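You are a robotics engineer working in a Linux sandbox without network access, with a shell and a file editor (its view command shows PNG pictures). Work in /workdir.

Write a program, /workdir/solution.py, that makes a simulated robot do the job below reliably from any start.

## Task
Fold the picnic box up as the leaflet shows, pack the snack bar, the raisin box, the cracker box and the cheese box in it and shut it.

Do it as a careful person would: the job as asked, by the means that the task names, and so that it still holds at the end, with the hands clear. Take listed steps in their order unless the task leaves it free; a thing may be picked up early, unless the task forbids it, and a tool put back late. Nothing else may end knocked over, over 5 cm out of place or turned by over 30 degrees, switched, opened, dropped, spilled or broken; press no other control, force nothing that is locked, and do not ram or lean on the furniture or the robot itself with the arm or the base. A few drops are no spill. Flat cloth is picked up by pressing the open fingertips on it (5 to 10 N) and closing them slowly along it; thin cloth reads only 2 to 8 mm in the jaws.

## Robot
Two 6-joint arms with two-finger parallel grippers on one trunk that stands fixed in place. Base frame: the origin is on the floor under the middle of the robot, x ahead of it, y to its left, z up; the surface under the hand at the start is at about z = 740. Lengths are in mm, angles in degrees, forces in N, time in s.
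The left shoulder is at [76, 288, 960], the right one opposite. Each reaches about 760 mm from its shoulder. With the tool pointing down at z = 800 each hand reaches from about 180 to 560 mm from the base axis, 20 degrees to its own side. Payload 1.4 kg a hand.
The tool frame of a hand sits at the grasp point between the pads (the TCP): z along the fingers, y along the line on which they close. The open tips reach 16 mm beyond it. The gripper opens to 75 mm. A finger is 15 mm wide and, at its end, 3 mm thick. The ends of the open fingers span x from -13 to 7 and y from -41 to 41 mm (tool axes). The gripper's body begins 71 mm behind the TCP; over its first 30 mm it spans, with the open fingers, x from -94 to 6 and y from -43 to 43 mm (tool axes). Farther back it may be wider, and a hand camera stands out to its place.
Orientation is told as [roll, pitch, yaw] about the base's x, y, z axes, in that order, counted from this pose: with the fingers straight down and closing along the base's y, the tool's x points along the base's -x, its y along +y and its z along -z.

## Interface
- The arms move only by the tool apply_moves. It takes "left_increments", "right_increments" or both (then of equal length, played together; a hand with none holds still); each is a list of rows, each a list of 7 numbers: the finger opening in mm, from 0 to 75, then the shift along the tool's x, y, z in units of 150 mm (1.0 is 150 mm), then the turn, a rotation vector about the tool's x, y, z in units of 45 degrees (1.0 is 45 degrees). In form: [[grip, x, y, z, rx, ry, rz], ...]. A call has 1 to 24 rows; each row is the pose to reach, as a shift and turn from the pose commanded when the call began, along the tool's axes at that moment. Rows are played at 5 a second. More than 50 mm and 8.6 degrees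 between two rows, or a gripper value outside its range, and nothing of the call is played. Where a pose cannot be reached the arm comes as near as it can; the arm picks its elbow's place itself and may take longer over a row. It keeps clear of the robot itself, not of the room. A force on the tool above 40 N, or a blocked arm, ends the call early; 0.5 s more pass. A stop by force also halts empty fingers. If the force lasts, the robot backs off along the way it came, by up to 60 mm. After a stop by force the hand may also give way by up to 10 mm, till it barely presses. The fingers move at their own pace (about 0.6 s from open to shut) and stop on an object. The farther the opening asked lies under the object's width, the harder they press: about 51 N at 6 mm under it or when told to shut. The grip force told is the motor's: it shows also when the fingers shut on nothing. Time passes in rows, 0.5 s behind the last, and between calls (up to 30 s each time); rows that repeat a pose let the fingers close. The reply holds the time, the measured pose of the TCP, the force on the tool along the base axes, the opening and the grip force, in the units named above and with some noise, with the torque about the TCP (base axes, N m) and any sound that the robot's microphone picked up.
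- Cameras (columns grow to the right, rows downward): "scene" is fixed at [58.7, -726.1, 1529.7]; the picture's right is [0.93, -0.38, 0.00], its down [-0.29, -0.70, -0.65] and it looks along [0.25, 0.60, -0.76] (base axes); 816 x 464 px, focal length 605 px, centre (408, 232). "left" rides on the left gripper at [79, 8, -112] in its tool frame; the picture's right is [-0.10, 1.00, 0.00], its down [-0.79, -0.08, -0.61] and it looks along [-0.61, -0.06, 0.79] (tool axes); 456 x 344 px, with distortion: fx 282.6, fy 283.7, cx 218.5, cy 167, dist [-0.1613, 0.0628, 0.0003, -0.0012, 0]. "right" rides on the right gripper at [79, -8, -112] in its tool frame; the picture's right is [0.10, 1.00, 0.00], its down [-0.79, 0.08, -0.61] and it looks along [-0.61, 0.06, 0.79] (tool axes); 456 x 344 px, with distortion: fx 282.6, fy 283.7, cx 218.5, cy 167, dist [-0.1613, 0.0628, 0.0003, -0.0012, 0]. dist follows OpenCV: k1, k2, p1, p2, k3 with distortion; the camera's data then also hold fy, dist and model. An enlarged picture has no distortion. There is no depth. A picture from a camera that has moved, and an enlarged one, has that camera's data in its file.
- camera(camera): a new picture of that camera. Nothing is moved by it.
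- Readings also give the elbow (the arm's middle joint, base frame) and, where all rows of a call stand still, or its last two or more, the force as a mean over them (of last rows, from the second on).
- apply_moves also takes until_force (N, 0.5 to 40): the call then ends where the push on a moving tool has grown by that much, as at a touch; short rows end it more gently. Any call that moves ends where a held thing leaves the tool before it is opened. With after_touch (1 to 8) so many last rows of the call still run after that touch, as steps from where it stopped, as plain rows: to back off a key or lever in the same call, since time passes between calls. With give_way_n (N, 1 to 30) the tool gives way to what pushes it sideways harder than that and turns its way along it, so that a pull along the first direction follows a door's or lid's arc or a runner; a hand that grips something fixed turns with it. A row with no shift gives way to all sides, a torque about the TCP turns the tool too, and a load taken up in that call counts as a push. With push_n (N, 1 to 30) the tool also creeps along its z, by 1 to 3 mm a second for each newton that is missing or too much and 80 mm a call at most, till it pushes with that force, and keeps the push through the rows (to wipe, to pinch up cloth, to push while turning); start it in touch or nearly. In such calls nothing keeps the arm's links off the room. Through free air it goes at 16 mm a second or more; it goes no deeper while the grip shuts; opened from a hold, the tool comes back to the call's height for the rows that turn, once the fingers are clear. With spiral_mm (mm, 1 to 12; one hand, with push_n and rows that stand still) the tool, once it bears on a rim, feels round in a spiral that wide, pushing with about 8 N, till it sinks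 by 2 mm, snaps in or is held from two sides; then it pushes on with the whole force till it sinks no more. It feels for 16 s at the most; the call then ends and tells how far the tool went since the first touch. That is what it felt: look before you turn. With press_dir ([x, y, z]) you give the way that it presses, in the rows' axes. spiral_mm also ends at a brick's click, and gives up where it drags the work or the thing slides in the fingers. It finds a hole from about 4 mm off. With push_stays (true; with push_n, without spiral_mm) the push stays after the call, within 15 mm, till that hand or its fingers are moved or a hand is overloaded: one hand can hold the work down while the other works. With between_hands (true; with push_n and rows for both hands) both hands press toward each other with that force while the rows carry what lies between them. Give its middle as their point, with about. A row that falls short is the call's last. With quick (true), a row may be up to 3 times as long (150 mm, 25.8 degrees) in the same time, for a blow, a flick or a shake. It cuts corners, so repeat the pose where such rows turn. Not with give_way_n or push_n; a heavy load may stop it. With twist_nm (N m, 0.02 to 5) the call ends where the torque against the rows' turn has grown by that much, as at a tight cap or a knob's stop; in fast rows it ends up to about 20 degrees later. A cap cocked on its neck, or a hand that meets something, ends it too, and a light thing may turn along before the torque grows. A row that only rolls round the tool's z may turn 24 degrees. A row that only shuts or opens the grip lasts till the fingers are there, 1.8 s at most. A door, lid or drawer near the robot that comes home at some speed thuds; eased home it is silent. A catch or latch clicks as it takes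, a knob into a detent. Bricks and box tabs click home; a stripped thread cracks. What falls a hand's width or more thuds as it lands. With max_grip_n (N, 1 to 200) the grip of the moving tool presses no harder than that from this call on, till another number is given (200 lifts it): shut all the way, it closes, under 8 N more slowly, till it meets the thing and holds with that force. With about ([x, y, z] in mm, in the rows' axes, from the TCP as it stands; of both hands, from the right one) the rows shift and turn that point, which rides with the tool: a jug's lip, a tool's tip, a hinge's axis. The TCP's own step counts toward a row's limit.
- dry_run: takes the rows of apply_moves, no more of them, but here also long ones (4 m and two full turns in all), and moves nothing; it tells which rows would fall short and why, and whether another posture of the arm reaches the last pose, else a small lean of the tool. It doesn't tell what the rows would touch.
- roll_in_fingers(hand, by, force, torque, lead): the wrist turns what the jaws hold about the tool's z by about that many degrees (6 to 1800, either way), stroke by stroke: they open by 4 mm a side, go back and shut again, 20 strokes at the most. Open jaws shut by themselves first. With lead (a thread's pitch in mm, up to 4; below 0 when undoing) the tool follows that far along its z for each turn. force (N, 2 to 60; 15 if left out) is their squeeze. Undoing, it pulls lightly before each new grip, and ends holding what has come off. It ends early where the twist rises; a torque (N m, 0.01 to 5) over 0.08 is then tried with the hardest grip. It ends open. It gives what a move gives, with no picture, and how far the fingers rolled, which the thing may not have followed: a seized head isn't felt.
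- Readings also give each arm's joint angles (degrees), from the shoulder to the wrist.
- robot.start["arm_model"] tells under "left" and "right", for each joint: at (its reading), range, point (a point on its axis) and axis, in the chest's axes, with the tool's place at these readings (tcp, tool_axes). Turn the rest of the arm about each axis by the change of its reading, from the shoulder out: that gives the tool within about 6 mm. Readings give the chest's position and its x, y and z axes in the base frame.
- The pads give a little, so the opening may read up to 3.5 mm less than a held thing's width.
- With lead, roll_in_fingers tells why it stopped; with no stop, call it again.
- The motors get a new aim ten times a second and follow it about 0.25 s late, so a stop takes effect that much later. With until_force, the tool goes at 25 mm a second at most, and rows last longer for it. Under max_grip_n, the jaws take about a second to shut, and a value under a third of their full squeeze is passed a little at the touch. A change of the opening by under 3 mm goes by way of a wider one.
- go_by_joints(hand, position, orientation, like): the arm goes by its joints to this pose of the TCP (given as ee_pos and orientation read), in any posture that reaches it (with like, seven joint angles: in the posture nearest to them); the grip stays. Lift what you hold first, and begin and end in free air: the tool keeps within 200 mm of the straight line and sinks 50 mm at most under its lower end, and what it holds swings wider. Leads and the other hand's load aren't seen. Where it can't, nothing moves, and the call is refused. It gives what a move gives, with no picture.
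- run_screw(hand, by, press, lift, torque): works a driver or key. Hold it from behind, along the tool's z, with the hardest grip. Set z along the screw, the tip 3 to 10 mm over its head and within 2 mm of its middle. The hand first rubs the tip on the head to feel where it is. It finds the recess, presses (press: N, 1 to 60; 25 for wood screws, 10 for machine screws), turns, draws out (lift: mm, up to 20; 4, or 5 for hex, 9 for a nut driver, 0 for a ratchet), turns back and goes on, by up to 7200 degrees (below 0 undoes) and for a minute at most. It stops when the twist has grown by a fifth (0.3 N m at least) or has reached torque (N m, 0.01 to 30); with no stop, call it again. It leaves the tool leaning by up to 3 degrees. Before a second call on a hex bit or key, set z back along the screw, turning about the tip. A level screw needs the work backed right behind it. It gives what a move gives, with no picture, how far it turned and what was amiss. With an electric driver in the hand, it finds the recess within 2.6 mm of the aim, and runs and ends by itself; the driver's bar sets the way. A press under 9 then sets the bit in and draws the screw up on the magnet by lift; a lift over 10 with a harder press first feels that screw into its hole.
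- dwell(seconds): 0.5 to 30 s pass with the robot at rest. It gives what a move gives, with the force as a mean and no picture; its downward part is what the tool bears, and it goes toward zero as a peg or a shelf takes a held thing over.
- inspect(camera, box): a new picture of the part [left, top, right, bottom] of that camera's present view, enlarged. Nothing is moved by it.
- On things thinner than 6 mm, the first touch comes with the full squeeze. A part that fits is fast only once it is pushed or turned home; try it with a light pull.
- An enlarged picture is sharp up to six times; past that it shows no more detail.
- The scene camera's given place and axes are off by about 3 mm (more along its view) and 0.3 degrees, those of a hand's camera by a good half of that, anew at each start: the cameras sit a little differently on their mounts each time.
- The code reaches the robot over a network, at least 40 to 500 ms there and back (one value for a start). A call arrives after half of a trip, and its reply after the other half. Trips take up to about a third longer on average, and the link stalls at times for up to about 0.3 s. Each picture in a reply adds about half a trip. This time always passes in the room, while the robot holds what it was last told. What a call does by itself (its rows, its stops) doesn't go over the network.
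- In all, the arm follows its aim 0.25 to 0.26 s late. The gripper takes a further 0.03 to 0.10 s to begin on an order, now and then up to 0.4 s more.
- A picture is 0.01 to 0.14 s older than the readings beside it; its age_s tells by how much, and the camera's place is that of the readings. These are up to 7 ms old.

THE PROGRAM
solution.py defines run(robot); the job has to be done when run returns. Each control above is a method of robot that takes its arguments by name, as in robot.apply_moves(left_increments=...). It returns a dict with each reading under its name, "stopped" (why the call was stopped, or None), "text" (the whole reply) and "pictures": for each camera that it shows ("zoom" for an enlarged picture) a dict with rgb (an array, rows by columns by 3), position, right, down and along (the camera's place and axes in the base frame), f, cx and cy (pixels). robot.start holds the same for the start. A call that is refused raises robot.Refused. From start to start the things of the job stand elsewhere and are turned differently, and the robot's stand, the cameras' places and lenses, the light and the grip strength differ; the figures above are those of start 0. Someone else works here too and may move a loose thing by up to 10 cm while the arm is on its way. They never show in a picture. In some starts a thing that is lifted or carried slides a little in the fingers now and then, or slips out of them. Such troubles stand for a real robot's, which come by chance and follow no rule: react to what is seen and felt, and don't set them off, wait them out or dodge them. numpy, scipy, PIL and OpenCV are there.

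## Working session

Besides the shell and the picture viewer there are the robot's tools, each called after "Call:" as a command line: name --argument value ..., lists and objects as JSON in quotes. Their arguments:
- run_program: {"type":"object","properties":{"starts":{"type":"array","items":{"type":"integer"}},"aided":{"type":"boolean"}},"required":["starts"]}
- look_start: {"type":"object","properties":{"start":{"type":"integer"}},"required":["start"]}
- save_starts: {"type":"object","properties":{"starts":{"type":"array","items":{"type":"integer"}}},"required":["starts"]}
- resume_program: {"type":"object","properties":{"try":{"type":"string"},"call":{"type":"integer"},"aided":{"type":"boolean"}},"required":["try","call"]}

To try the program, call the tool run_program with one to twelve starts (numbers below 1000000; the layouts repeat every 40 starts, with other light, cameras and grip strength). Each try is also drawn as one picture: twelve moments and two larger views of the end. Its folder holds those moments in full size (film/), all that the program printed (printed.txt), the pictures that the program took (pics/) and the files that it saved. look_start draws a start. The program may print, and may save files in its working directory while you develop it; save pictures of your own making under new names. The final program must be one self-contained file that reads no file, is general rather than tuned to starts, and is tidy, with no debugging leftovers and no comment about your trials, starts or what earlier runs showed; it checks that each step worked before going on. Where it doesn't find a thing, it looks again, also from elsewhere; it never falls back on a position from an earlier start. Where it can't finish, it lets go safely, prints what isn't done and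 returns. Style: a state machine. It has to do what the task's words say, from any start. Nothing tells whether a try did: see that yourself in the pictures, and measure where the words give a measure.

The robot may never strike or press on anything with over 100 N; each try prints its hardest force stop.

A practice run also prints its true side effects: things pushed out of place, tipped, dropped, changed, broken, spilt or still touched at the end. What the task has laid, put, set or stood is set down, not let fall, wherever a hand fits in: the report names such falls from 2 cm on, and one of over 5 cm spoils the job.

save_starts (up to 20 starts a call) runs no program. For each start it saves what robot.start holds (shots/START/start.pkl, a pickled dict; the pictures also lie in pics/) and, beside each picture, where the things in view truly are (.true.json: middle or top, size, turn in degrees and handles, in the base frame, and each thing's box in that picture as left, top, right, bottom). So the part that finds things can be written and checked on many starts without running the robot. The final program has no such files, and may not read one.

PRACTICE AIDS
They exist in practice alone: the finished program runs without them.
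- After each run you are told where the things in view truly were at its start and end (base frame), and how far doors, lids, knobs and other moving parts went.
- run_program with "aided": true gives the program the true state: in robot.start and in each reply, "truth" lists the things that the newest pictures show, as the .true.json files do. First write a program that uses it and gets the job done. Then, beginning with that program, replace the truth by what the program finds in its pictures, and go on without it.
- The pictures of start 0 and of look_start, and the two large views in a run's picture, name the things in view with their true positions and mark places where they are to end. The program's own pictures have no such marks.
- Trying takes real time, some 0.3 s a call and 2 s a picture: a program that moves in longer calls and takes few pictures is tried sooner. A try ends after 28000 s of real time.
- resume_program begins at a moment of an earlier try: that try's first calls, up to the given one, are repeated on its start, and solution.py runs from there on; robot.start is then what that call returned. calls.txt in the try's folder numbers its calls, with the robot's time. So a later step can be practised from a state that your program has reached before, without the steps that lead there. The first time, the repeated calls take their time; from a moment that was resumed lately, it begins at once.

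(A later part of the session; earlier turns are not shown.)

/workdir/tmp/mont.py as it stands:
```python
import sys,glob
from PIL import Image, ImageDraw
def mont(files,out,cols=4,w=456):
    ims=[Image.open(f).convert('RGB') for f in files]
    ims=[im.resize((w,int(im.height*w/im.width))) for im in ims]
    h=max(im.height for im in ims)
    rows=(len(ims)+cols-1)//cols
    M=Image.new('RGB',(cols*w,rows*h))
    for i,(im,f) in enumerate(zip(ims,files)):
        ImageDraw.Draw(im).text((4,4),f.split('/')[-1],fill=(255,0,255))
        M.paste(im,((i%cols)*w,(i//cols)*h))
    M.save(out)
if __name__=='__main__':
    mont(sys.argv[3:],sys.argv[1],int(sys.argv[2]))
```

```bash
cd /workdir; cat src/rig.py; cat src/hand.py
```

```text
class Rig:
    """Moves the two hands and takes pictures, in true poses, and knows what is in the way."""

    MARGINS = vec(18, 14, 45, 60, 14, 10)
    DETOURS = ((0, 0, 45), (0, 45, 45), (0, 0, 100), (-50, 60, 80), (0, 130, 90), (-60, 0, 170), (0, 200, 160))

    def __init__(self, robot):
        self.robot, self.reading = robot, robot.start
        self.hands = [Hand(robot.start, name) for name in HANDS]
        self.scene_error = np.zeros(6)
        self.box, self.snacks = None, {}
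        self.worker, self.clicks = self.hands[0], 0

    def note(self, *words, **more): pass

    def other(self, hand):
        return self.hands[hand is self.hands[0]]

    def play(self, rows, **options):
        """Play rows of (joint angles, opening) for each hand. Card that slips from between the fingers is no reason to stop."""
        for _ in range(40):
            count = max(len(r) for r in rows.values())
            size = int(np.ceil(count / np.ceil(count / 24)))
            rows = {hand: r + r[-1:] * (count - len(r)) for hand, r in rows.items()}
            increments = {hand.name + "_increments": hand.increments(r[:size]) for hand, r in rows.items()}
            try:
                self.reading = self.robot.apply_moves(**increments, **options)
            except self.robot.Refused as refusal:
                self.reading = {**self.reading, "heard": None, "stopped": "refused (%s)" % refusal}
            self.clicks += str(self.reading.get("heard")).count("click")
            stopped = self.reading["stopped"] or ""
            if stopped or any("out of reach" in key for key in self.reading):
                still = {hand: (hand.q, hand.goal) for hand in self.hands if stopped and hand not in rows}
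                for hand in [*rows, *still]:
                    self.take_reading(hand)
                row = re.search(r"row (\d+).*left the tool", stopped)
                require(row and not any(len(hand.load) for hand in rows), "a move was cut short, " + (stopped or "out of reach"))
                for hand, (q, goal) in still.items():
                    self.play({hand: self.joint_rows(hand, [(hand.q, hand.grip), (q, hand.grip)])})
                    hand.goal = goal
                row = min(int(row[1]), size) - 1
                rows = {hand: self.joint_rows(hand, [(hand.q, r[row][1]), r[row]]) + r[row + 1:] for hand, r in rows.items()}
            elif size == count:
                return
            else:
                rows = {hand: r[size:] for hand, r in rows.items()}
        raise Trouble("a move does not come to its end")

    def take_reading(self, hand):
        hand.q = hand.arm.solve(*read_pose(self.reading, hand.name), hand.q)[0]
        hand.aim, hand.goal = hand.arm.chain(hand.q)[:2], None

    def joint_rows(self, hand, stops, step=44, turn=8.2):
        """Rows that lead by straight lines of the joints through these (joint angles, opening)."""
        rows = []
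        for (q0, g0), (q1, g1) in zip(stops, stops[1:]):
            poses = [hand.arm.chain(q0 + (q1 - q0) * k)[:2] for k in np.linspace(0, 1, 5)]
            need = max(max(np.linalg.norm(b[0] - a[0]) / step, np.degrees(np.linalg.norm(logm(a[1].T @ b[1]))) / turn)
                       for a, b in zip(poses, poses[1:]))
            n = max(1, int(np.ceil(4 * need)))
            rows += [(q0 + (q1 - q0) * k / n, g0 + (g1 - g0) * k / n) for k in range(1, n + 1)]
        return rows

    def move(self, paths, step=20.0, turn=6.0, **options):
        """Lead each hand by straight lines through its poses, all in step."""
        stops = {hand: [(hand.q, hand.grip)] for hand in paths}
        legs = [list(zip([hand.pose()] + path, path)) for hand, path in paths.items()]
        for pairs in zip(*legs):
            need = max(max(np.linalg.norm(b.p - a.p) / step, np.degrees(np.linalg.norm(logm(a.R.T @ b.R))) / turn,
                           np.linalg.norm((b.push - a.push) * vec(1, 1, 0.4)) / 2.5) for a, b in pairs)
            n = max(1, int(np.ceil(need - 0.01)))
            for hand, (a, b) in zip(paths, pairs):
                for k in np.arange(1, n + 1) / n:
                    q = hand.command(a.p + (b.p - a.p) * k, a.R @ expm(logm(a.R.T @ b.R) * k), stops[hand][-1][0])[2]
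                    stops[hand].append((q + hand.strain(q, a.push + (b.push - a.push) * k), a.grip + (b.grip - a.grip) * k))
        self.play({hand: self.joint_rows(hand, s) for hand, s in stops.items()}, **options)
        for hand, path in paths.items():
            hand.goal = path[-1]

    def felt_pose(self, hand):
        """The true pose of the hand by its last reading."""
        return Pose(*hand.true_pose(*read_pose(self.reading, hand.name), hand.q), self.opening(hand))

    def felt_tip(self, hand):
        return tip_of(self.felt_pose(hand))

    def opening(self, hand):
        return self.reading[hand.name + "_opening"]

    def holds(self, hand):
        """Whether something keeps the fingers from closing as far as they are told to."""
        return self.opening(hand) > hand.grip + 0.7

    def force(self, hand):
        return np.array(self.reading[hand.name + "_wrist_force"])

    def lag(self, hand):
        """How far the hand is from where it is told to be."""
        return read_pose(self.reading, hand.name)[0] - hand.aim[0]

    def true_up(self, hand):
        """In free air: make up for what the hand has fallen short of its command."""
        if np.linalg.norm(self.lag(hand)) > 3.5:
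            goal = hand.q, hand.grip
            self.take_reading(hand)
            self.play({hand: self.joint_rows(hand, [(hand.q, hand.grip), goal])})

    def set_grip(self, hand, grip, **options):
        self.play({hand: [(hand.q, grip)] * 2}, **options)

    def wait(self, seconds):
        self.reading = self.robot.dwell(seconds=seconds)

    def room(self, hand, q, grip, others=None):
        """The arm's distances from table, box, stand, other arm and snacks, and how far its elbow is from straight."""
        balls = hand.balls(q, grip)
        out = np.r_[np.full(5, 500.0), q[2] - hand.arm.lo[2]]
        out[0] = (balls[:, 2] - balls[:, 3]).min() - TABLE
        out[2] = stand_gap(balls[4:])
        out[3] = gap(balls, self.other(hand).balls() if others is None else others)
        if self.box is not None:
            out[1] = card_gaps(balls[6:], self.box).min()
        if self.snacks:
            out[4] = gap(balls, np.vstack([snack.balls() for snack in self.snacks.values()]))
        return out

    def reach(self, hand, pose, miss=1.5):
        """Joint angles for a pose, or None if the arm can't take it."""
        q, off = hand.command(pose.p, pose.R, hand.arm.q0)[2:]
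        return q if off <= miss else None

    def plan(self, hand, pose):
        """Rows that take the hand through free air to a pose, or None."""
        here, start = hand.pose(), (hand.q, hand.grip)
        goal = (hand.command(pose.p, pose.R, hand.arm.q0)[2], pose.grip)
        others = self.other(hand).balls()
        least = np.minimum(self.MARGINS, np.minimum(self.room(hand, *start, others), self.room(hand, *goal, others)) - 2)

        def aside(a, shift):
            return hand.command(a.p + shift, a.R, hand.arm.q0)[2], a.grip

        def free(a, b):
            n = int(np.abs(b[0] - a[0]).max() / 2.5) + 2
            shares = sorted(np.arange(1, n + 1) / n, key=lambda k: abs(k - 0.5))
            return all((self.room(hand, a[0] + (b[0] - a[0]) * k, a[1] + (b[1] - a[1]) * k, others) >= least).all() for k in shares)

        shifts = [vec(x, hand.side * y, z) for x, y, z in self.DETOURS]
        leave = [start] + [s for s in (aside(here, d) for d in shifts + [-70 * here.R[:, 2]]) if free(start, s)]
        enter = [goal] + [s for s in (aside(pose, d) for d in shifts + [-70 * pose.R[:, 2]]) if free(s, goal)]
        home = (hand.command(*self.rest_pose(hand)[:2], hand.arm.q0)[2], pose.grip)
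        ways = [[start, a] + via + [b, goal] for a in leave for b in enter for via in ([], [home])]
        for way in sorted(ways, key=lambda w: sum(np.abs(b[0] - a[0]).max() for a, b in zip(w, w[1:]))):
            if all(free(a, b) for a, b in zip(way[1:-2], way[2:-1])):
                return self.joint_rows(hand, way[:1] + [b for a, b in zip(way, way[1:]) if b is not a])
        return None

    def rest_pose(self, hand, grip=None):
        return Pose(vec(310, hand.side * 460, 900), axes(-EZ, vec(-1, hand.side * 0.3, 0)), hand.grip if grip is None else grip)

    def travel(self, goals, **options):
        """Take hands through free air to their poses: together if they keep clear of each other, else in turn."""
        plans = {hand: self.plan(hand, pose) for hand, pose in goals.items()}
        if len(plans) == 2:
            (a, rows_a), (b, rows_b) = plans.items()
            if not (rows_a and rows_b) or any(
                    gap(a.balls(*rows_a[min(i, len(rows_a) - 1)]), b.balls(*rows_b[min(i, len(rows_b) - 1)])) < self.MARGINS[3]
                    for i in range(max(len(rows_a), len(rows_b)))):
                for hand in sorted(goals, key=lambda h: -gap(h.balls(self.reach(h, goals[h], 50)), self.other(h).balls())):
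                    self.travel({hand: goals[hand]}, **options)
                return
        require(all(plans.values()), "there is no free way for the %s hand" % next(iter(plans)).name)
        self.play(plans, **options)

    def look(self, hand, true=True):
        """A picture of a hand's camera, or of the scene camera for None."""
        name = hand.name if hand else "scene"
        picture = self.robot.camera(camera=name)["pictures"][name]
        if hand is None:
            view = View(picture)
            if true:
                view.R, view.p = view.R @ expm(np.radians(self.scene_error[3:])).T, view.p + self.scene_error[:3]
            return view
        view = View(picture, hand.cast)
        if true:
            view.R, view.p = hand.camera(hand.reading_of(view))
        return view


def read_pose(reading, name):
    turn = Rot.from_euler("xyz", reading[name + "_orientation"], degrees=True).as_matrix()
    return np.array(reading[name + "_ee_pos"], float), turn @ DOWN


def find_tip(view, px):
    """The apex of a dark fingertip near this pixel, or None."""
    x, y = np.round(px).astype(int)
    patch = cv2.resize(view.light[y - 16:y + 20, x - 18:x + 18], None, fx=4, fy=4)
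    finger, ground = np.percentile(patch[100:], 10), np.percentile(patch[:60], 25)
    if ground < 1.5 * finger + 5:
        return None
    labels = cv2.connectedComponents((patch < (finger + ground) / 2).astype(np.uint8))[1]
    mask = labels == np.bincount(labels[-1], minlength=2)[1:].argmax() + 1
    top = np.argmax(mask.sum(1) >= 12)
    if not 4 <= top < 100 or mask[top + 12].sum() > 48:
        return None
    return vec(x - 18, y - 16) + (vec(np.nonzero(mask[top:top + 10])[1].mean(), top) - 1.5) / 4


class Hand:
    """One arm with its gripper and camera, and what is known of the errors of its readings.

    The errors are: offsets of the six joints, a shift of the base, the sag of three joints, and the camera's seat."""

    SPREAD = vec(0.7, 0.7, 0.7, 3, 3, 3, 15, 5, 4, 0.4, 0.5, 0.5, 1.5, 1.5, 1.5, 0.25, 0.25, 0.25)
    STIFFNESS = vec(220, 280, 180, 25, 17, 7)

    def __init__(self, start, name):
        self.name, self.side = name, 1 if name == "left" else -1
        self.arm = Arm(start, name)
        self.errors = np.zeros(len(self.SPREAD))
        self.aim = read_pose(start, name)
        self.q = self.arm.solve(*self.aim)[0]
        self.grip, self.goal, self.load = start[name + "_opening"], None, np.zeros((0, 4))
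        view = View(start["pictures"][name])
        self.eye, self.eye_axes = (view.p - self.aim[0]) @ self.aim[1], view.R @ self.aim[1]
        self.cast = colour_cast(view.rgb)

    def true_pose(self, p, R, q, errors=None):
        """Where the tool truly is when it reads p and R, at the joint angles q."""
        e = self.errors if errors is None else errors
        p0, R0, points, dirs = self.arm.chain(q)
        masses = np.array([(points[1] + points[2]) / 2, (points[2] + points[3]) / 2, points[4], p0 + R0 @ vec(-43, 0, -130)])
        share = vec(1.4, 1.0, 0.45, 0.9) * (np.arange(6)[:, None] < vec(2, 3, 4, 6))
        lever = share @ masses - share.sum(1)[:, None] * points
        torque = 0.0098 * (lever[:, 0] * dirs[:, 1] - lever[:, 1] * dirs[:, 0])
        dq = e[:6] + vec(0, 0, 0, 0.2, 0.15, 0.2) * np.tanh(torque / 0.05)
        dq[1:4] += (e[9:12] + vec(0.2, 1.2, 0.3)) * torque[1:4] / vec(8, 5, 1.5)
        p1, R1 = self.arm.chain(q + dq)[:2]
        return p + p1 - p0 + e[6:9], R1 @ R0.T @ R

    def command(self, p, R, q):
        """The pose to ask for so that the tool truly comes to p and R, its joint angles, and by how much they miss."""
        pc, Rc = p, R
        for _ in range(3):
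            q, miss = self.arm.solve(pc, Rc, q)
            pt, Rt = self.true_pose(pc, Rc, q)
            pc, Rc = pc + p - pt, R @ Rt.T @ Rc
        return pc, Rot.from_matrix(Rc).as_matrix(), q, miss

    def pose(self):
        """The true pose that the hand is told to keep."""
        return self.goal or Pose(*self.true_pose(*self.aim, self.q), self.grip)

    def increments(self, rows):
        """The robot's rows for these rows of (joint angles, opening), whose last becomes the hand's aim."""
        (p0, R0), self.goal, out = self.aim, None, []
        for self.q, self.grip in rows:
            self.aim = p, R = self.arm.chain(self.q)[:2]
            out.append(np.r_[np.clip(self.grip, 0, 75), (p - p0) @ R0 / 150, np.degrees(logm(R0.T @ R)) / 45].tolist())
        return out

    def strain(self, q, force):
        """By how much the joints must be told to go on for the fingertips to push with this force."""
        p, R, points, dirs = self.arm.chain(q)
        return np.degrees(np.cross(dirs, p + 16 * R[:, 2] - points) @ force / 1000 / self.STIFFNESS)

    def give(self, force):
        """How far the fingertips would go in free air when told to push with this force."""
        return self.arm.chain(self.q + self.strain(self.q, force))[0] - self.arm.chain(self.q)[0]

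    def balls(self, q=None, grip=None):
        q = self.q if q is None else q
        balls = arm_balls(self.arm, q + self.errors[:6], self.name, self.grip if grip is None else grip, self.load)
        return balls + np.r_[self.errors[6:9] - 3 * EZ, 0]

    def reading_of(self, view):
        R = view.R.T @ self.eye_axes
        p = view.p - R @ self.eye
        return p, R, self.arm.solve(p, R, self.q)[0]

    def tip_pixels(self, view, errors):
        """Where the tips of the open fingers are to be seen."""
        tips = np.array([(4.7, -39.85, 16), (4.7, 39.85, 16)])
        return view.project(tips, self.eye_axes @ expm(np.radians(errors[15:18])), self.eye + errors[12:15])[0]

    def tips_in(self, views):
        """Where the tips of the open fingers are seen, or None."""
        found = [[find_tip(view, px) for px in self.tip_pixels(view, 0 * self.errors)] for view in views]
        found = [pair for pair in found if all(px is not None for px in pair)]
        return np.median(found, 0) if len(found) > 1 else None

    def camera(self, reading, errors=None):
        """The true axes and place of the hand's camera at this reading."""
        e = self.errors if errors is None else errors
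        p, R = self.true_pose(*reading, e)
        return self.eye_axes @ expm(np.radians(e[15:18])) @ R.T, p + R @ (self.eye + e[12:15])


def calibrate(sightings, hands, box):
    """Find both arms' errors and the box's pose from where the cameras saw themselves to be.

    A sighting is (hand or None for the scene camera, reading, view, shift and turn, weight).
    Gives the box, the scene camera's shift and turn, and the disagreement left in each sighting."""
    n = len(Hand.SPREAD)
    spread = np.r_[Hand.SPREAD, Hand.SPREAD, 4, 4, 4, 0.3, 0.3, 0.3, 30, 30, 10]
    jitter = np.diag(vec(0.6, 0.6, 0.6, 0.2, 0.2, 0.2) ** 2)
    views = [[s[2] for s in sightings if s[0] is hand] for hand in hands]
    tips = [hand.tips_in(seen) for hand, seen in zip(hands, views)]
    roots = [np.linalg.cholesky(np.linalg.inv(np.linalg.inv(s[4]) + jitter)).T for s in sightings]

    def errors(x):
        turn, centre, out = rot(EZ, x[-1]), box.at(0, 0, 0), []
        for (hand, reading, view, moved, _), root in zip(sightings, roots):
            if hand is None:
                R, p = view.R @ expm(np.radians(x[2 * n + 3:2 * n + 6])).T, view.p + x[2 * n:2 * n + 3]
            else:
                R, p = hand.camera(reading, x[hands.index(hand) * n:][:n])
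            R, p = R @ turn, centre + turn.T @ (p - centre - vec(x[-3], x[-2], 0))
            model = np.r_[p + 150 * R[2] - view.p - 150 * view.R[2], np.degrees(cv2.Rodrigues(R.T @ view.R)[0].ravel())]
            out.append(root @ (model - moved))
        for i, hand in enumerate(hands):
            if tips[i] is not None:
                out.append((hand.tip_pixels(views[i][0], x[i * n:][:n]) - tips[i]).ravel() / 0.7)
        return np.concatenate(out)

    x = np.zeros(len(spread))
    for soft in (50, 8, 3):
        x = settle(errors, x, spread, soft, 2)[0]
    for i, hand in enumerate(hands):
        hand.errors = x[i * n:][:n]
    left_over = np.abs(errors(x)[:6 * len(sightings)]).reshape(-1, 6).max(1)
    return Box(box.x + x[-3], box.y + x[-2], box.yaw + x[-1]), x[2 * n:2 * n + 6], left_over
```

```bash
cd /workdir; grep -n "def \|^class " src/skills.py; ls runs/078_start5028/pics/*.png | xargs -n1 basename | tr '\n' ' '
```

```text
21:def tool_axes(box, side, out, front=0.0, camera=180.0):
29:def tip_at(point, R, grip=0.0, finger=None):
35:def tip_of(pose):
39:def shifted(pose, shift):
43:def drawn_back(pose, distance):
47:def pushing(pose, force=np.zeros(3)):
51:def bulge(R, normal, height):
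58:def wall_and_ear(hand, end):
64:def ear_axes(box, side, end, angle, fold):
71:def overlook(snack, turn, lean, near):
76:def square(turn):
80:def blend(x, table):
86:class Looking(Rig):
89:    def view_pose(self, hand, x, y, out, front, camera, distance):
95:    def lookout(self, hand):
101:    def measure(self, views, *folds):
109:    def glance(self, hand, *folds):
114:    def locate(self, *folds, guesses=(), views=()):
123:    def learn_errors(self, least):
154:    def find_snacks(self):
172:class Carrying(Looking):
177:    def loose(self):
181:    def ease(self, hand, pose):
192:    def choose_grasp(self, snack, goals, turns, leans, shares):
214:    def pick(self, hand, snack, grasp):
241:    def check_held(self, hand):
244:    def place(self, hand, goal, height):
259:    def put_back(self, hand):
268:    def park(self, snack):
282:    def stow(self, snack, u, v, turn, leans):
284:        def slot(yaw):
303:class Folding(Carrying):
310:    def hold_pose(self, hand, place, z, box=None):
317:    def fits(self, hand, pose, box=None):
324:    def hold(self, hand, place, beside, force=23.0):
334:    def let_go(self, *hands):
338:    def touch(self, hand, pose):
346:    def slide(self, goal, places, near):
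348:        def pose(hand, place, k, z):
351:        def suits(hand, place):
375:    def rim_pose(self, hand, angle, grip=0.0, lift=0.0, down=0.0):
381:    def take_rim(self, hand, beside):
399:    def follow_rim(self):
409:    def leave_rim(self):
417:    def centre(self, near=32):
432:    def edge_pose(self, hand, end, lift, clear=0.0, z=0.0, push=0.0, down=0.0):
438:    def ear_height(self, hand, end):
442:    def pry(self, hand, end, place):
444:        def at(*args):
466:    def twist_pose(self, hand, end, angle, fold, lift=0.0, box=None):
474:    def pinch_ear(self, hand, end):
482:        def lower_finger(out, z, grip):
498:    def twist(self, hand, end, stops, push=0.0):
512:    def thumb_pose(self, hand, angle, clear=0.0, force=0.0):
518:    def thumb_back_wall(self, hand, thumb):
529:    def leave_ear(self, hand):
536:    def ear_pose(self, hand, end, leans, angle, force=0.0, clear=0.0):
544:    def sweep_ear(self, hand, end, start, crease, leans):
546:        def behind(*args):
560:    def rise_pose(self, hand, angle, radius=None, clear=0.0):
569:    def scoop_side(self, hand):
588:    def nudge_back_wall(self, hand):
601:    def roll_pose(self, hand, angle):
613:    def cradle_pose(self, hand, angle, clear=0.0):
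619:    def roll_wall(self, hand):
636:    def seat_tabs(self, hand):
659:    def press_top(self, hand, middle):
670:    def tuck_pose(self, hand, lid, tuck, grip=0.0, down=0.0):
676:    def take_tuck(self, hand, other):
687:    def leave_tuck(self, hand, tuck):
693:    def wing_pose(self, hand, angle, clear=0.0):
704:    def fold_wing(self, hand):
716:    def crease_tuck(self, hand, other):
725:    def face_pose(self, hand, panel, radius, lid=0.0, tuck=0.0, force=0.0, clear=0.0, drag=0.0):
736:    def crease_lid(self, hand, depth):
738:        def on_tuck(*args):
750:    def lift_lid(self, hand):
764:    def corner_axes(self, hand, lid, slope):
769:    def corner_pose(self, hand, lid, tuck, radius, force=0.0, drag=0.0, clear=0.0):
776:    def press_pose(self, hand, lid, slope, grip, force):
782:    def shift_box(self, u):
785:    def back_up(self, hand, stop):
795:    def tuck_in(self, hand, stop):
816:    def press_lid(self, hand):
000_left.png 000_right.png 000_scene.png 002_scene.png 003_scene.png 007_left.png 008_right.png 012_left.png 013_right.png 017_left.png 018_right.png 022_left.png 023_right.png 027_left.png 028_right.png 032_left.png 033_right.png 036_left.png 037_right.png 039_left.png 040_right.png 043_left.png 055_right.png 067_left.png 078_right.png 090_left.png 091_right.png 099_left.png 100_right.png 105_left.png 112_left.png 137_left.png 138_right.png 143_right.png 150_right.png 168_left.png 169_right.png 195_left.png 224_right.png 226_right.png 238_right.png 257_left.png 258_right.png 263_left.png 272_left.png 290_left.png 291_right.png 294_left.png 299_right.png 305_left.png 316_left.png 320_right.png 327_right.png 332_left.png 339_right.png 343_left.png 360_scene.png 362_left.png 363_right.png 367_right.png 373_scene.png 375_left.png 376_right.png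 379_right.png 383_left.png 389_left.png 390_right.png 404_left.png 405_right.png 419_left.png 420_right.png 432_left.png 433_right.png 442_left.png 443_right.png 462_left.png 463_right.png 469_scene.png 471_left.png 472_right.png 480_right.png 494_left.png 495_right.png 503_left.png 504_right.png 523_left.png 524_right.png 
```

```bash
cd /workdir; sed -n 84,302p src/skills.py; sed -n 340,392p runs/078_start5028/calls.txt | tr '\n' ';'; python3 tmp/mont.py tmp/m.png 4 $(for n in 327_right 332_left 339_right 343_left 360_scene 362_left 363_right 367_right 373_scene 375_left 376_right 379_right 383_left 389_left 390_right; do echo runs/078_start5028/pics/$n.png; done)
```

```text
class Looking(Rig):
    """Finds the box and the snacks."""

    def view_pose(self, hand, x, y, out, front, camera, distance):
        """A pose from which the hand's camera looks at a point of the table."""
        R = tool_axes(Box(0, 0, 0), hand.side, out, front, camera)
        eye = vec(x, y, TABLE) - distance * R @ vec(-0.37, 0, 0.93)
        return Pose(eye - R @ hand.eye, R, 75.0)

    def lookout(self, hand):
        """A pose from which the hand's camera sees its side of the box."""
        poses = [self.view_pose(hand, self.box.x + u, self.box.y + hand.side * v, 15, front, 100, 300)
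                 for u, v, front in ((-30, 110, 0), (-50, 130, 8), (-50, 150, 18), (-20, 200, 0))]
        return max(poses, key=lambda pose: min(45, *self.room(hand, self.reach(hand, pose, 999), 75)[1:3] - (0, 10)))

    def measure(self, views, *folds):
        """Bring the box's pose and these folds up to date from pictures; an ear that is folded in shows no outline to be fitted."""
        box = search_folds(views, fit_box(views, self.box)[0], folds) if folds else self.box
        box, count = fit_box(views, box, [name for name in folds if box.folds[name] != EAR_IN])
        self.note("measure", count, folds, views=views, box=box)
        require(count >= 20 and misfit(views, box) < 0.15, "the box is not as it should be")
        self.box = box

    def glance(self, hand, *folds):
        """Look at the box from one side, while the other hand holds it."""
        self.travel({hand: self.lookout(hand)})
        self.measure([self.look(hand)], *folds)

    def locate(self, *folds, guesses=(), views=()):
        """Look for the box from both sides. Guesses are other angles that its folds may have."""
        self.travel({hand: self.lookout(hand) for hand in self.hands})
        views = [self.look(hand) for hand in self.hands] + list(views)
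        boxes = [self.box] + [self.box.folded(dict(zip(folds, angles))) for angles in guesses]
        boxes = [search_folds(views, search_box(views, box, 130, 36), folds) for box in boxes]
        self.box = max(boxes, key=lambda box: sum(agreement(view, box) for view in views))
        self.measure(views, *folds)

    def learn_errors(self, least):
        """Look at the flat blank from several postures, and learn the errors of both arms and all cameras from it.

        At least so many pictures of each hand have to agree."""
        scene = self.look(None, False)
        sightings = [(None, None, scene, place_camera(scene, self.box, vec(15, 15, 15, 2, 2, 2)))]
        for view in ((0, 90, 12, 0, 90, 330), (-60, 130, 20, 25, 110, 275), (10, 160, 5, 0, 140, 290),
                     (110, 130, 20, 0, 180, 260), (70, 110, 42, 0, 180, 295), (150, 120, 15, 30, 170, 280)):
            goals = {}
            for hand in self.hands:
                for away in (0, 40, -40, 80, -80, 120, 160, 200, 240):
                    pose = self.view_pose(hand, self.box.x + view[0] + away, self.box.y + hand.side * view[1], *view[2:])
                    q = self.reach(hand, pose, 8)
                    if q is not None and (self.room(hand, q, 75)[[0, 2, 5]] > (75, 50, 28)).all():
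                        goals[hand] = pose
                        break
            if goals:
                self.travel(goals)
                self.wait(0.5)
            for hand in goals:
                seen = self.look(hand, False)
                before = [sighting[3][0] for sighting in sightings if sighting[0] is hand and sighting[3]]
                place = place_camera(seen, self.box, vec(15, 15, 15, 5, 5, 5), before[-2:])
                sightings.append((hand, hand.reading_of(seen), seen, place))
        sightings = [(*sighting[:3], *sighting[3]) for sighting in sightings if sighting[3]]
        require(len(sightings) >= 2 * least, "the blank is not seen well enough")
        self.box, self.scene_error, errors = calibrate(sightings, self.hands, self.box)
        good = Counter(sighting[0] for sighting, error in zip(sightings, errors) if error < 5)
        self.note("calibrated", len(sightings), errors)
        require(all(good[hand] >= least for hand in self.hands), "the pictures of the blank disagree")

    def find_snacks(self):
        """Look over both sides of the table, from more and more places, till the place of every snack is known."""
        views = []
        for k, view in enumerate(((490, 250, 5, 8, 90, 470), (490, 440, -12, 8, 90, 450), (600, 200, 0, 10, 180, 400),
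                                  (330, 330, 0, -12, 180, 380), (480, 120, 25, 10, 90, 470))):
            missing = [name for name in SNACKS if name not in self.snacks]
            if not missing:
                return
            self.travel({hand: self.view_pose(hand, view[0], hand.side * view[1], *view[2:]) for hand in self.hands})
            views += [self.look(hand) for hand in self.hands + [None] * (k == 2)]
            if k:
                found = {name: find_snack(views, name, self.box) for name in missing}
                self.note("scan", k, found=found, views=views)
                self.snacks.update({name: snack for name, snack in found.items() if snack})
        for name in SNACKS:
            require(name in self.snacks, "the %s is not to be seen" % name)


class Carrying(Looking):
    """Picks the snacks up and sets them down."""

    carried, missed = None, ()

    def loose(self):
        """The snacks that are not in the box."""
        return [snack for snack in self.snacks.values() if not (snack.packed or self.box.contains(snack))]

    def ease(self, hand, pose):
        """The least of the margins that the arm has in this pose, in mm or degrees; below zero it won't do."""
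        q = self.reach(hand, pose, 2)
        if q is None:
            return -99
        balls, room = hand.balls(q, pose.grip), self.room(hand, q, pose.grip)
        body, fingers = balls[6:33], balls[33:]
        return min((body[:, 2] - body[:, 3]).min() - TABLE - 12,
                   card_gaps(body, self.box).min() - 10, card_gaps(fingers, self.box).min() + 12,
                   room[2] - 42, room[4] - 1, np.minimum(q - hand.arm.lo, hand.arm.hi - q).min() - 2, room[5] / 5)

    def choose_grasp(self, snack, goals, turns, leans, shares):
        """How well a snack can be taken to one of these goals, and the hand, the grasp and the goal that suit best."""
        hand = self.hands[int(snack.y < 0)]
        grasps = [(abs(turn - square(turn)) / 4 + snack.width(turn) / 15 + leans.index(lean) / 2 + 12 * abs(share),
                   turn, lean, share * snack.width(turn + 90))
                  for turn in turns for lean in leans for share in shares if snack.width(turn) < 58]
        best = (-60, hand, None, None)
        del self.snacks[snack.name]
        for cost, turn, lean, near in sorted(grasps):
            if 20 - cost <= best[0]:
                break
            take = min(12, self.ease(hand, snack.grasp(turn, lean, near, 32)),
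                       self.ease(hand, overlook(snack, turn, lean, near)) + 3) - cost
            for rank, goal in enumerate(goals):
                if take + 8 - rank / 10 <= best[0]:
                    break
                score = take + min(8, self.ease(hand, goal.grasp(square(turn), lean, near, 10))) - rank / 10
                if score > best[0]:
                    best = (score, hand, (turn, lean, near), goal)
        self.snacks[snack.name] = snack
        return best

    def pick(self, hand, snack, grasp):
        """Take a last close look at a snack and lift it. One that was missed from close by, and found anew, is taken as found."""
        name, self.worker = snack.name, hand
        require(grasp, "the %s is out of reach" % name)
        self.travel({hand: overlook(snack, *grasp)})
        self.true_up(hand)
        del self.snacks[name]
        view = self.look(hand)
        seen = find_snack([view], name, self.box, snack)
        self.note("close", found={name: seen}, views=[view])
        if not seen and name not in self.missed:
            self.missed += (name,)
            raise Trouble("the %s is gone" % name)
        seen = seen or snack
        seen.yaw = snack.yaw + (seen.yaw - snack.yaw + 90) % 180 - 90
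        if np.hypot(seen.x - snack.x, seen.y - snack.y) > 18 or abs(seen.yaw - snack.yaw) > 20 or seen.size[2] != snack.size[2]:
            self.snacks[name] = seen
            raise Trouble("the %s is not where it was" % name)
        pose = seen.grasp(*grasp, 32)
        self.move({hand: [shifted(drawn_back(pose, 36), 16 * EZ), drawn_back(pose, 20), pose]}, 11)
        self.set_grip(hand, 0, max_grip_n=6 if name == "snack bar" else 14)
        held = seen.put(seen.x, seen.y, seen.yaw + grasp[0] - square(grasp[0]), seen.level)
        self.carried, hand.load = (held, grasp), np.c_[(held.balls()[:, :3] - pose.p) @ pose.R, held.balls()[:, 3]]
        self.move({hand: [shifted(pose._replace(grip=0), 26 * EZ)]}, 13)
        self.note("picked", name, grasp, self.opening(hand))
        require(-4.5 < self.opening(hand) - seen.width(grasp[0]) < 4, "the %s is not well in the fingers" % name)

    def check_held(self, hand):
        require(self.opening(hand) > 12, "the %s has slipped from the fingers" % self.carried[0].name)

    def place(self, hand, goal, height):
        """Come over the goal at this height, and set the carried snack down on it."""
        turn, lean, near = self.carried[1]
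        pose = goal.grasp(square(turn), lean, near, 12)
        shut = pose._replace(grip=0)
        self.travel({hand: shifted(shut, height * EZ)})
        self.true_up(hand)
        self.check_held(hand)
        self.move({hand: [shifted(shut, z * EZ) for z in (10, 4, -1)]}, 14)
        self.note("placed", self.opening(hand))
        self.check_held(hand)
        self.set_grip(hand, pose.grip, max_grip_n=200)
        self.carried, hand.load, self.snacks[goal.name] = None, hand.load[:0], goal
        self.move({hand: [shifted(pose, (height + 30) * EZ)]}, 16)

    def put_back(self, hand):
        """Set the carried snack down where it was taken, if it is still in the fingers."""
        with suppress(Trouble):
            self.move({hand: [shifted(hand.pose(), 30 * EZ)]}, 15)
            self.set_grip(hand, 0)
            self.check_held(hand)
            self.place(hand, self.carried[0], 26)
        self.carried, hand.load = None, hand.load[:0]

    def park(self, snack):
        """Move a snack to the side of the table, and turn it so that it can be packed from there."""
        side = np.sign(snack.y)
        places = (*((385, 500) if snack.name == "cracker box" else (500, 385)), 440, 540, 570, 355, 600, 325)
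        spots = [snack.put(x, side * 460, side * yaw + flip) for x in places for yaw in (15, -15, 45, -40) for flip in (0, 180)]
        others = [other.balls() for other in self.snacks.values() if other is not snack]
        spots = [spot for spot in spots if all(gap(spot.balls(), balls) > 36 for balls in others)]
        turns = [turn + skew for turn in (0, 90, 180, 270) for skew in (0, 20, -20)]
        _, hand, grasp, goal = self.choose_grasp(snack, spots, turns, (20, 35, 0, 47, -15, -28), (0, 0.25, -0.25))
        self.note("park", snack.name, _, grasp, goal and vec(goal.x, goal.y, goal.yaw))
        self.pick(hand, snack, grasp)
        self.place(hand, goal, 26)
        goal.parked = snack.parked + 1

    def stow(self, snack, u, v, turn, leans):
        """Set a snack down in the box at this place and turn, with one of these leans of the wrist; or make room for that first."""
        def slot(yaw):
            return snack.put(*self.box.at(u, v, 0)[:2], yaw, TABLE + BOARD)

        slots = [slot(self.box.yaw + turn + flip) for flip in (0, 180)]
        score, hand, grasp, goal = self.choose_grasp(snack, slots, (0, 180, 20, -20, 160, 200), leans, (0.15 * (turn == 0),))
        self.note("pack", snack.name, score, grasp)
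        movable = [other for other in self.loose() if other.y * snack.y > 0 and other.parked < 2]
        if score < 3 and movable:
            self.park(min(movable, key=lambda other: (other.parked, other is not snack)))
            return
        watcher, yaw = self.other(hand), self.box.yaw
        self.travel({watcher: self.view_pose(watcher, self.box.x - 20, self.box.y + watcher.side * 130, 30, 0, 100, 330)})
        self.pick(hand, snack, grasp)
        self.measure([self.look(watcher)])
        goal = slot(goal.yaw + self.box.yaw - yaw)
        self.place(hand, goal, 80)
        goal.packed = True


340 738.5 s apply_moves;341 738.6 s camera;342 739.0 s camera;343 744.3 s apply_moves;344 745.9 s apply_moves;345 747.4 s apply_moves;346 748.5 s apply_moves;347 749.9 s apply_moves;348 755.1 s apply_moves;349 758.8 s dwell;350 761.7 s apply_moves;351 762.6 s apply_moves;352 764.0 s apply_moves;353 765.3 s apply_moves;354 768.3 s apply_moves;355 768.5 s camera;356 768.8 s camera;357 774.6 s apply_moves;358 776.1 s apply_moves;359 777.6 s apply_moves;360 778.8 s apply_moves;361 780.1 s apply_moves;362 785.3 s apply_moves;363 789.0 s dwell;364 791.9 s apply_moves;365 792.9 s apply_moves;366 794.2 s apply_moves;367 795.5 s apply_moves;368 798.5 s apply_moves;369 798.7 s camera;370 799.0 s camera;371 804.5 s apply_moves;372 806.0 s apply_moves;373 807.5 s apply_moves;374 808.6 s apply_moves;375 813.3 s apply_moves;376 817.0 s dwell;377 818.8 s apply_moves;378 820.1 s apply_moves;379 821.4 s apply_moves;380 822.7 s apply_moves;381 826.0 s apply_moves;382 826.2 s camera;383 826.5 s camera;384 831.6 s apply_moves;385 834.7 s apply_moves;386 836.8 s apply_moves;387 841.2 s apply_moves;388 843.9 s dwell;389 846.2 s apply_moves;390 849.1 s apply_moves;391 849.4 s camera;392 849.7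 s camera;
```

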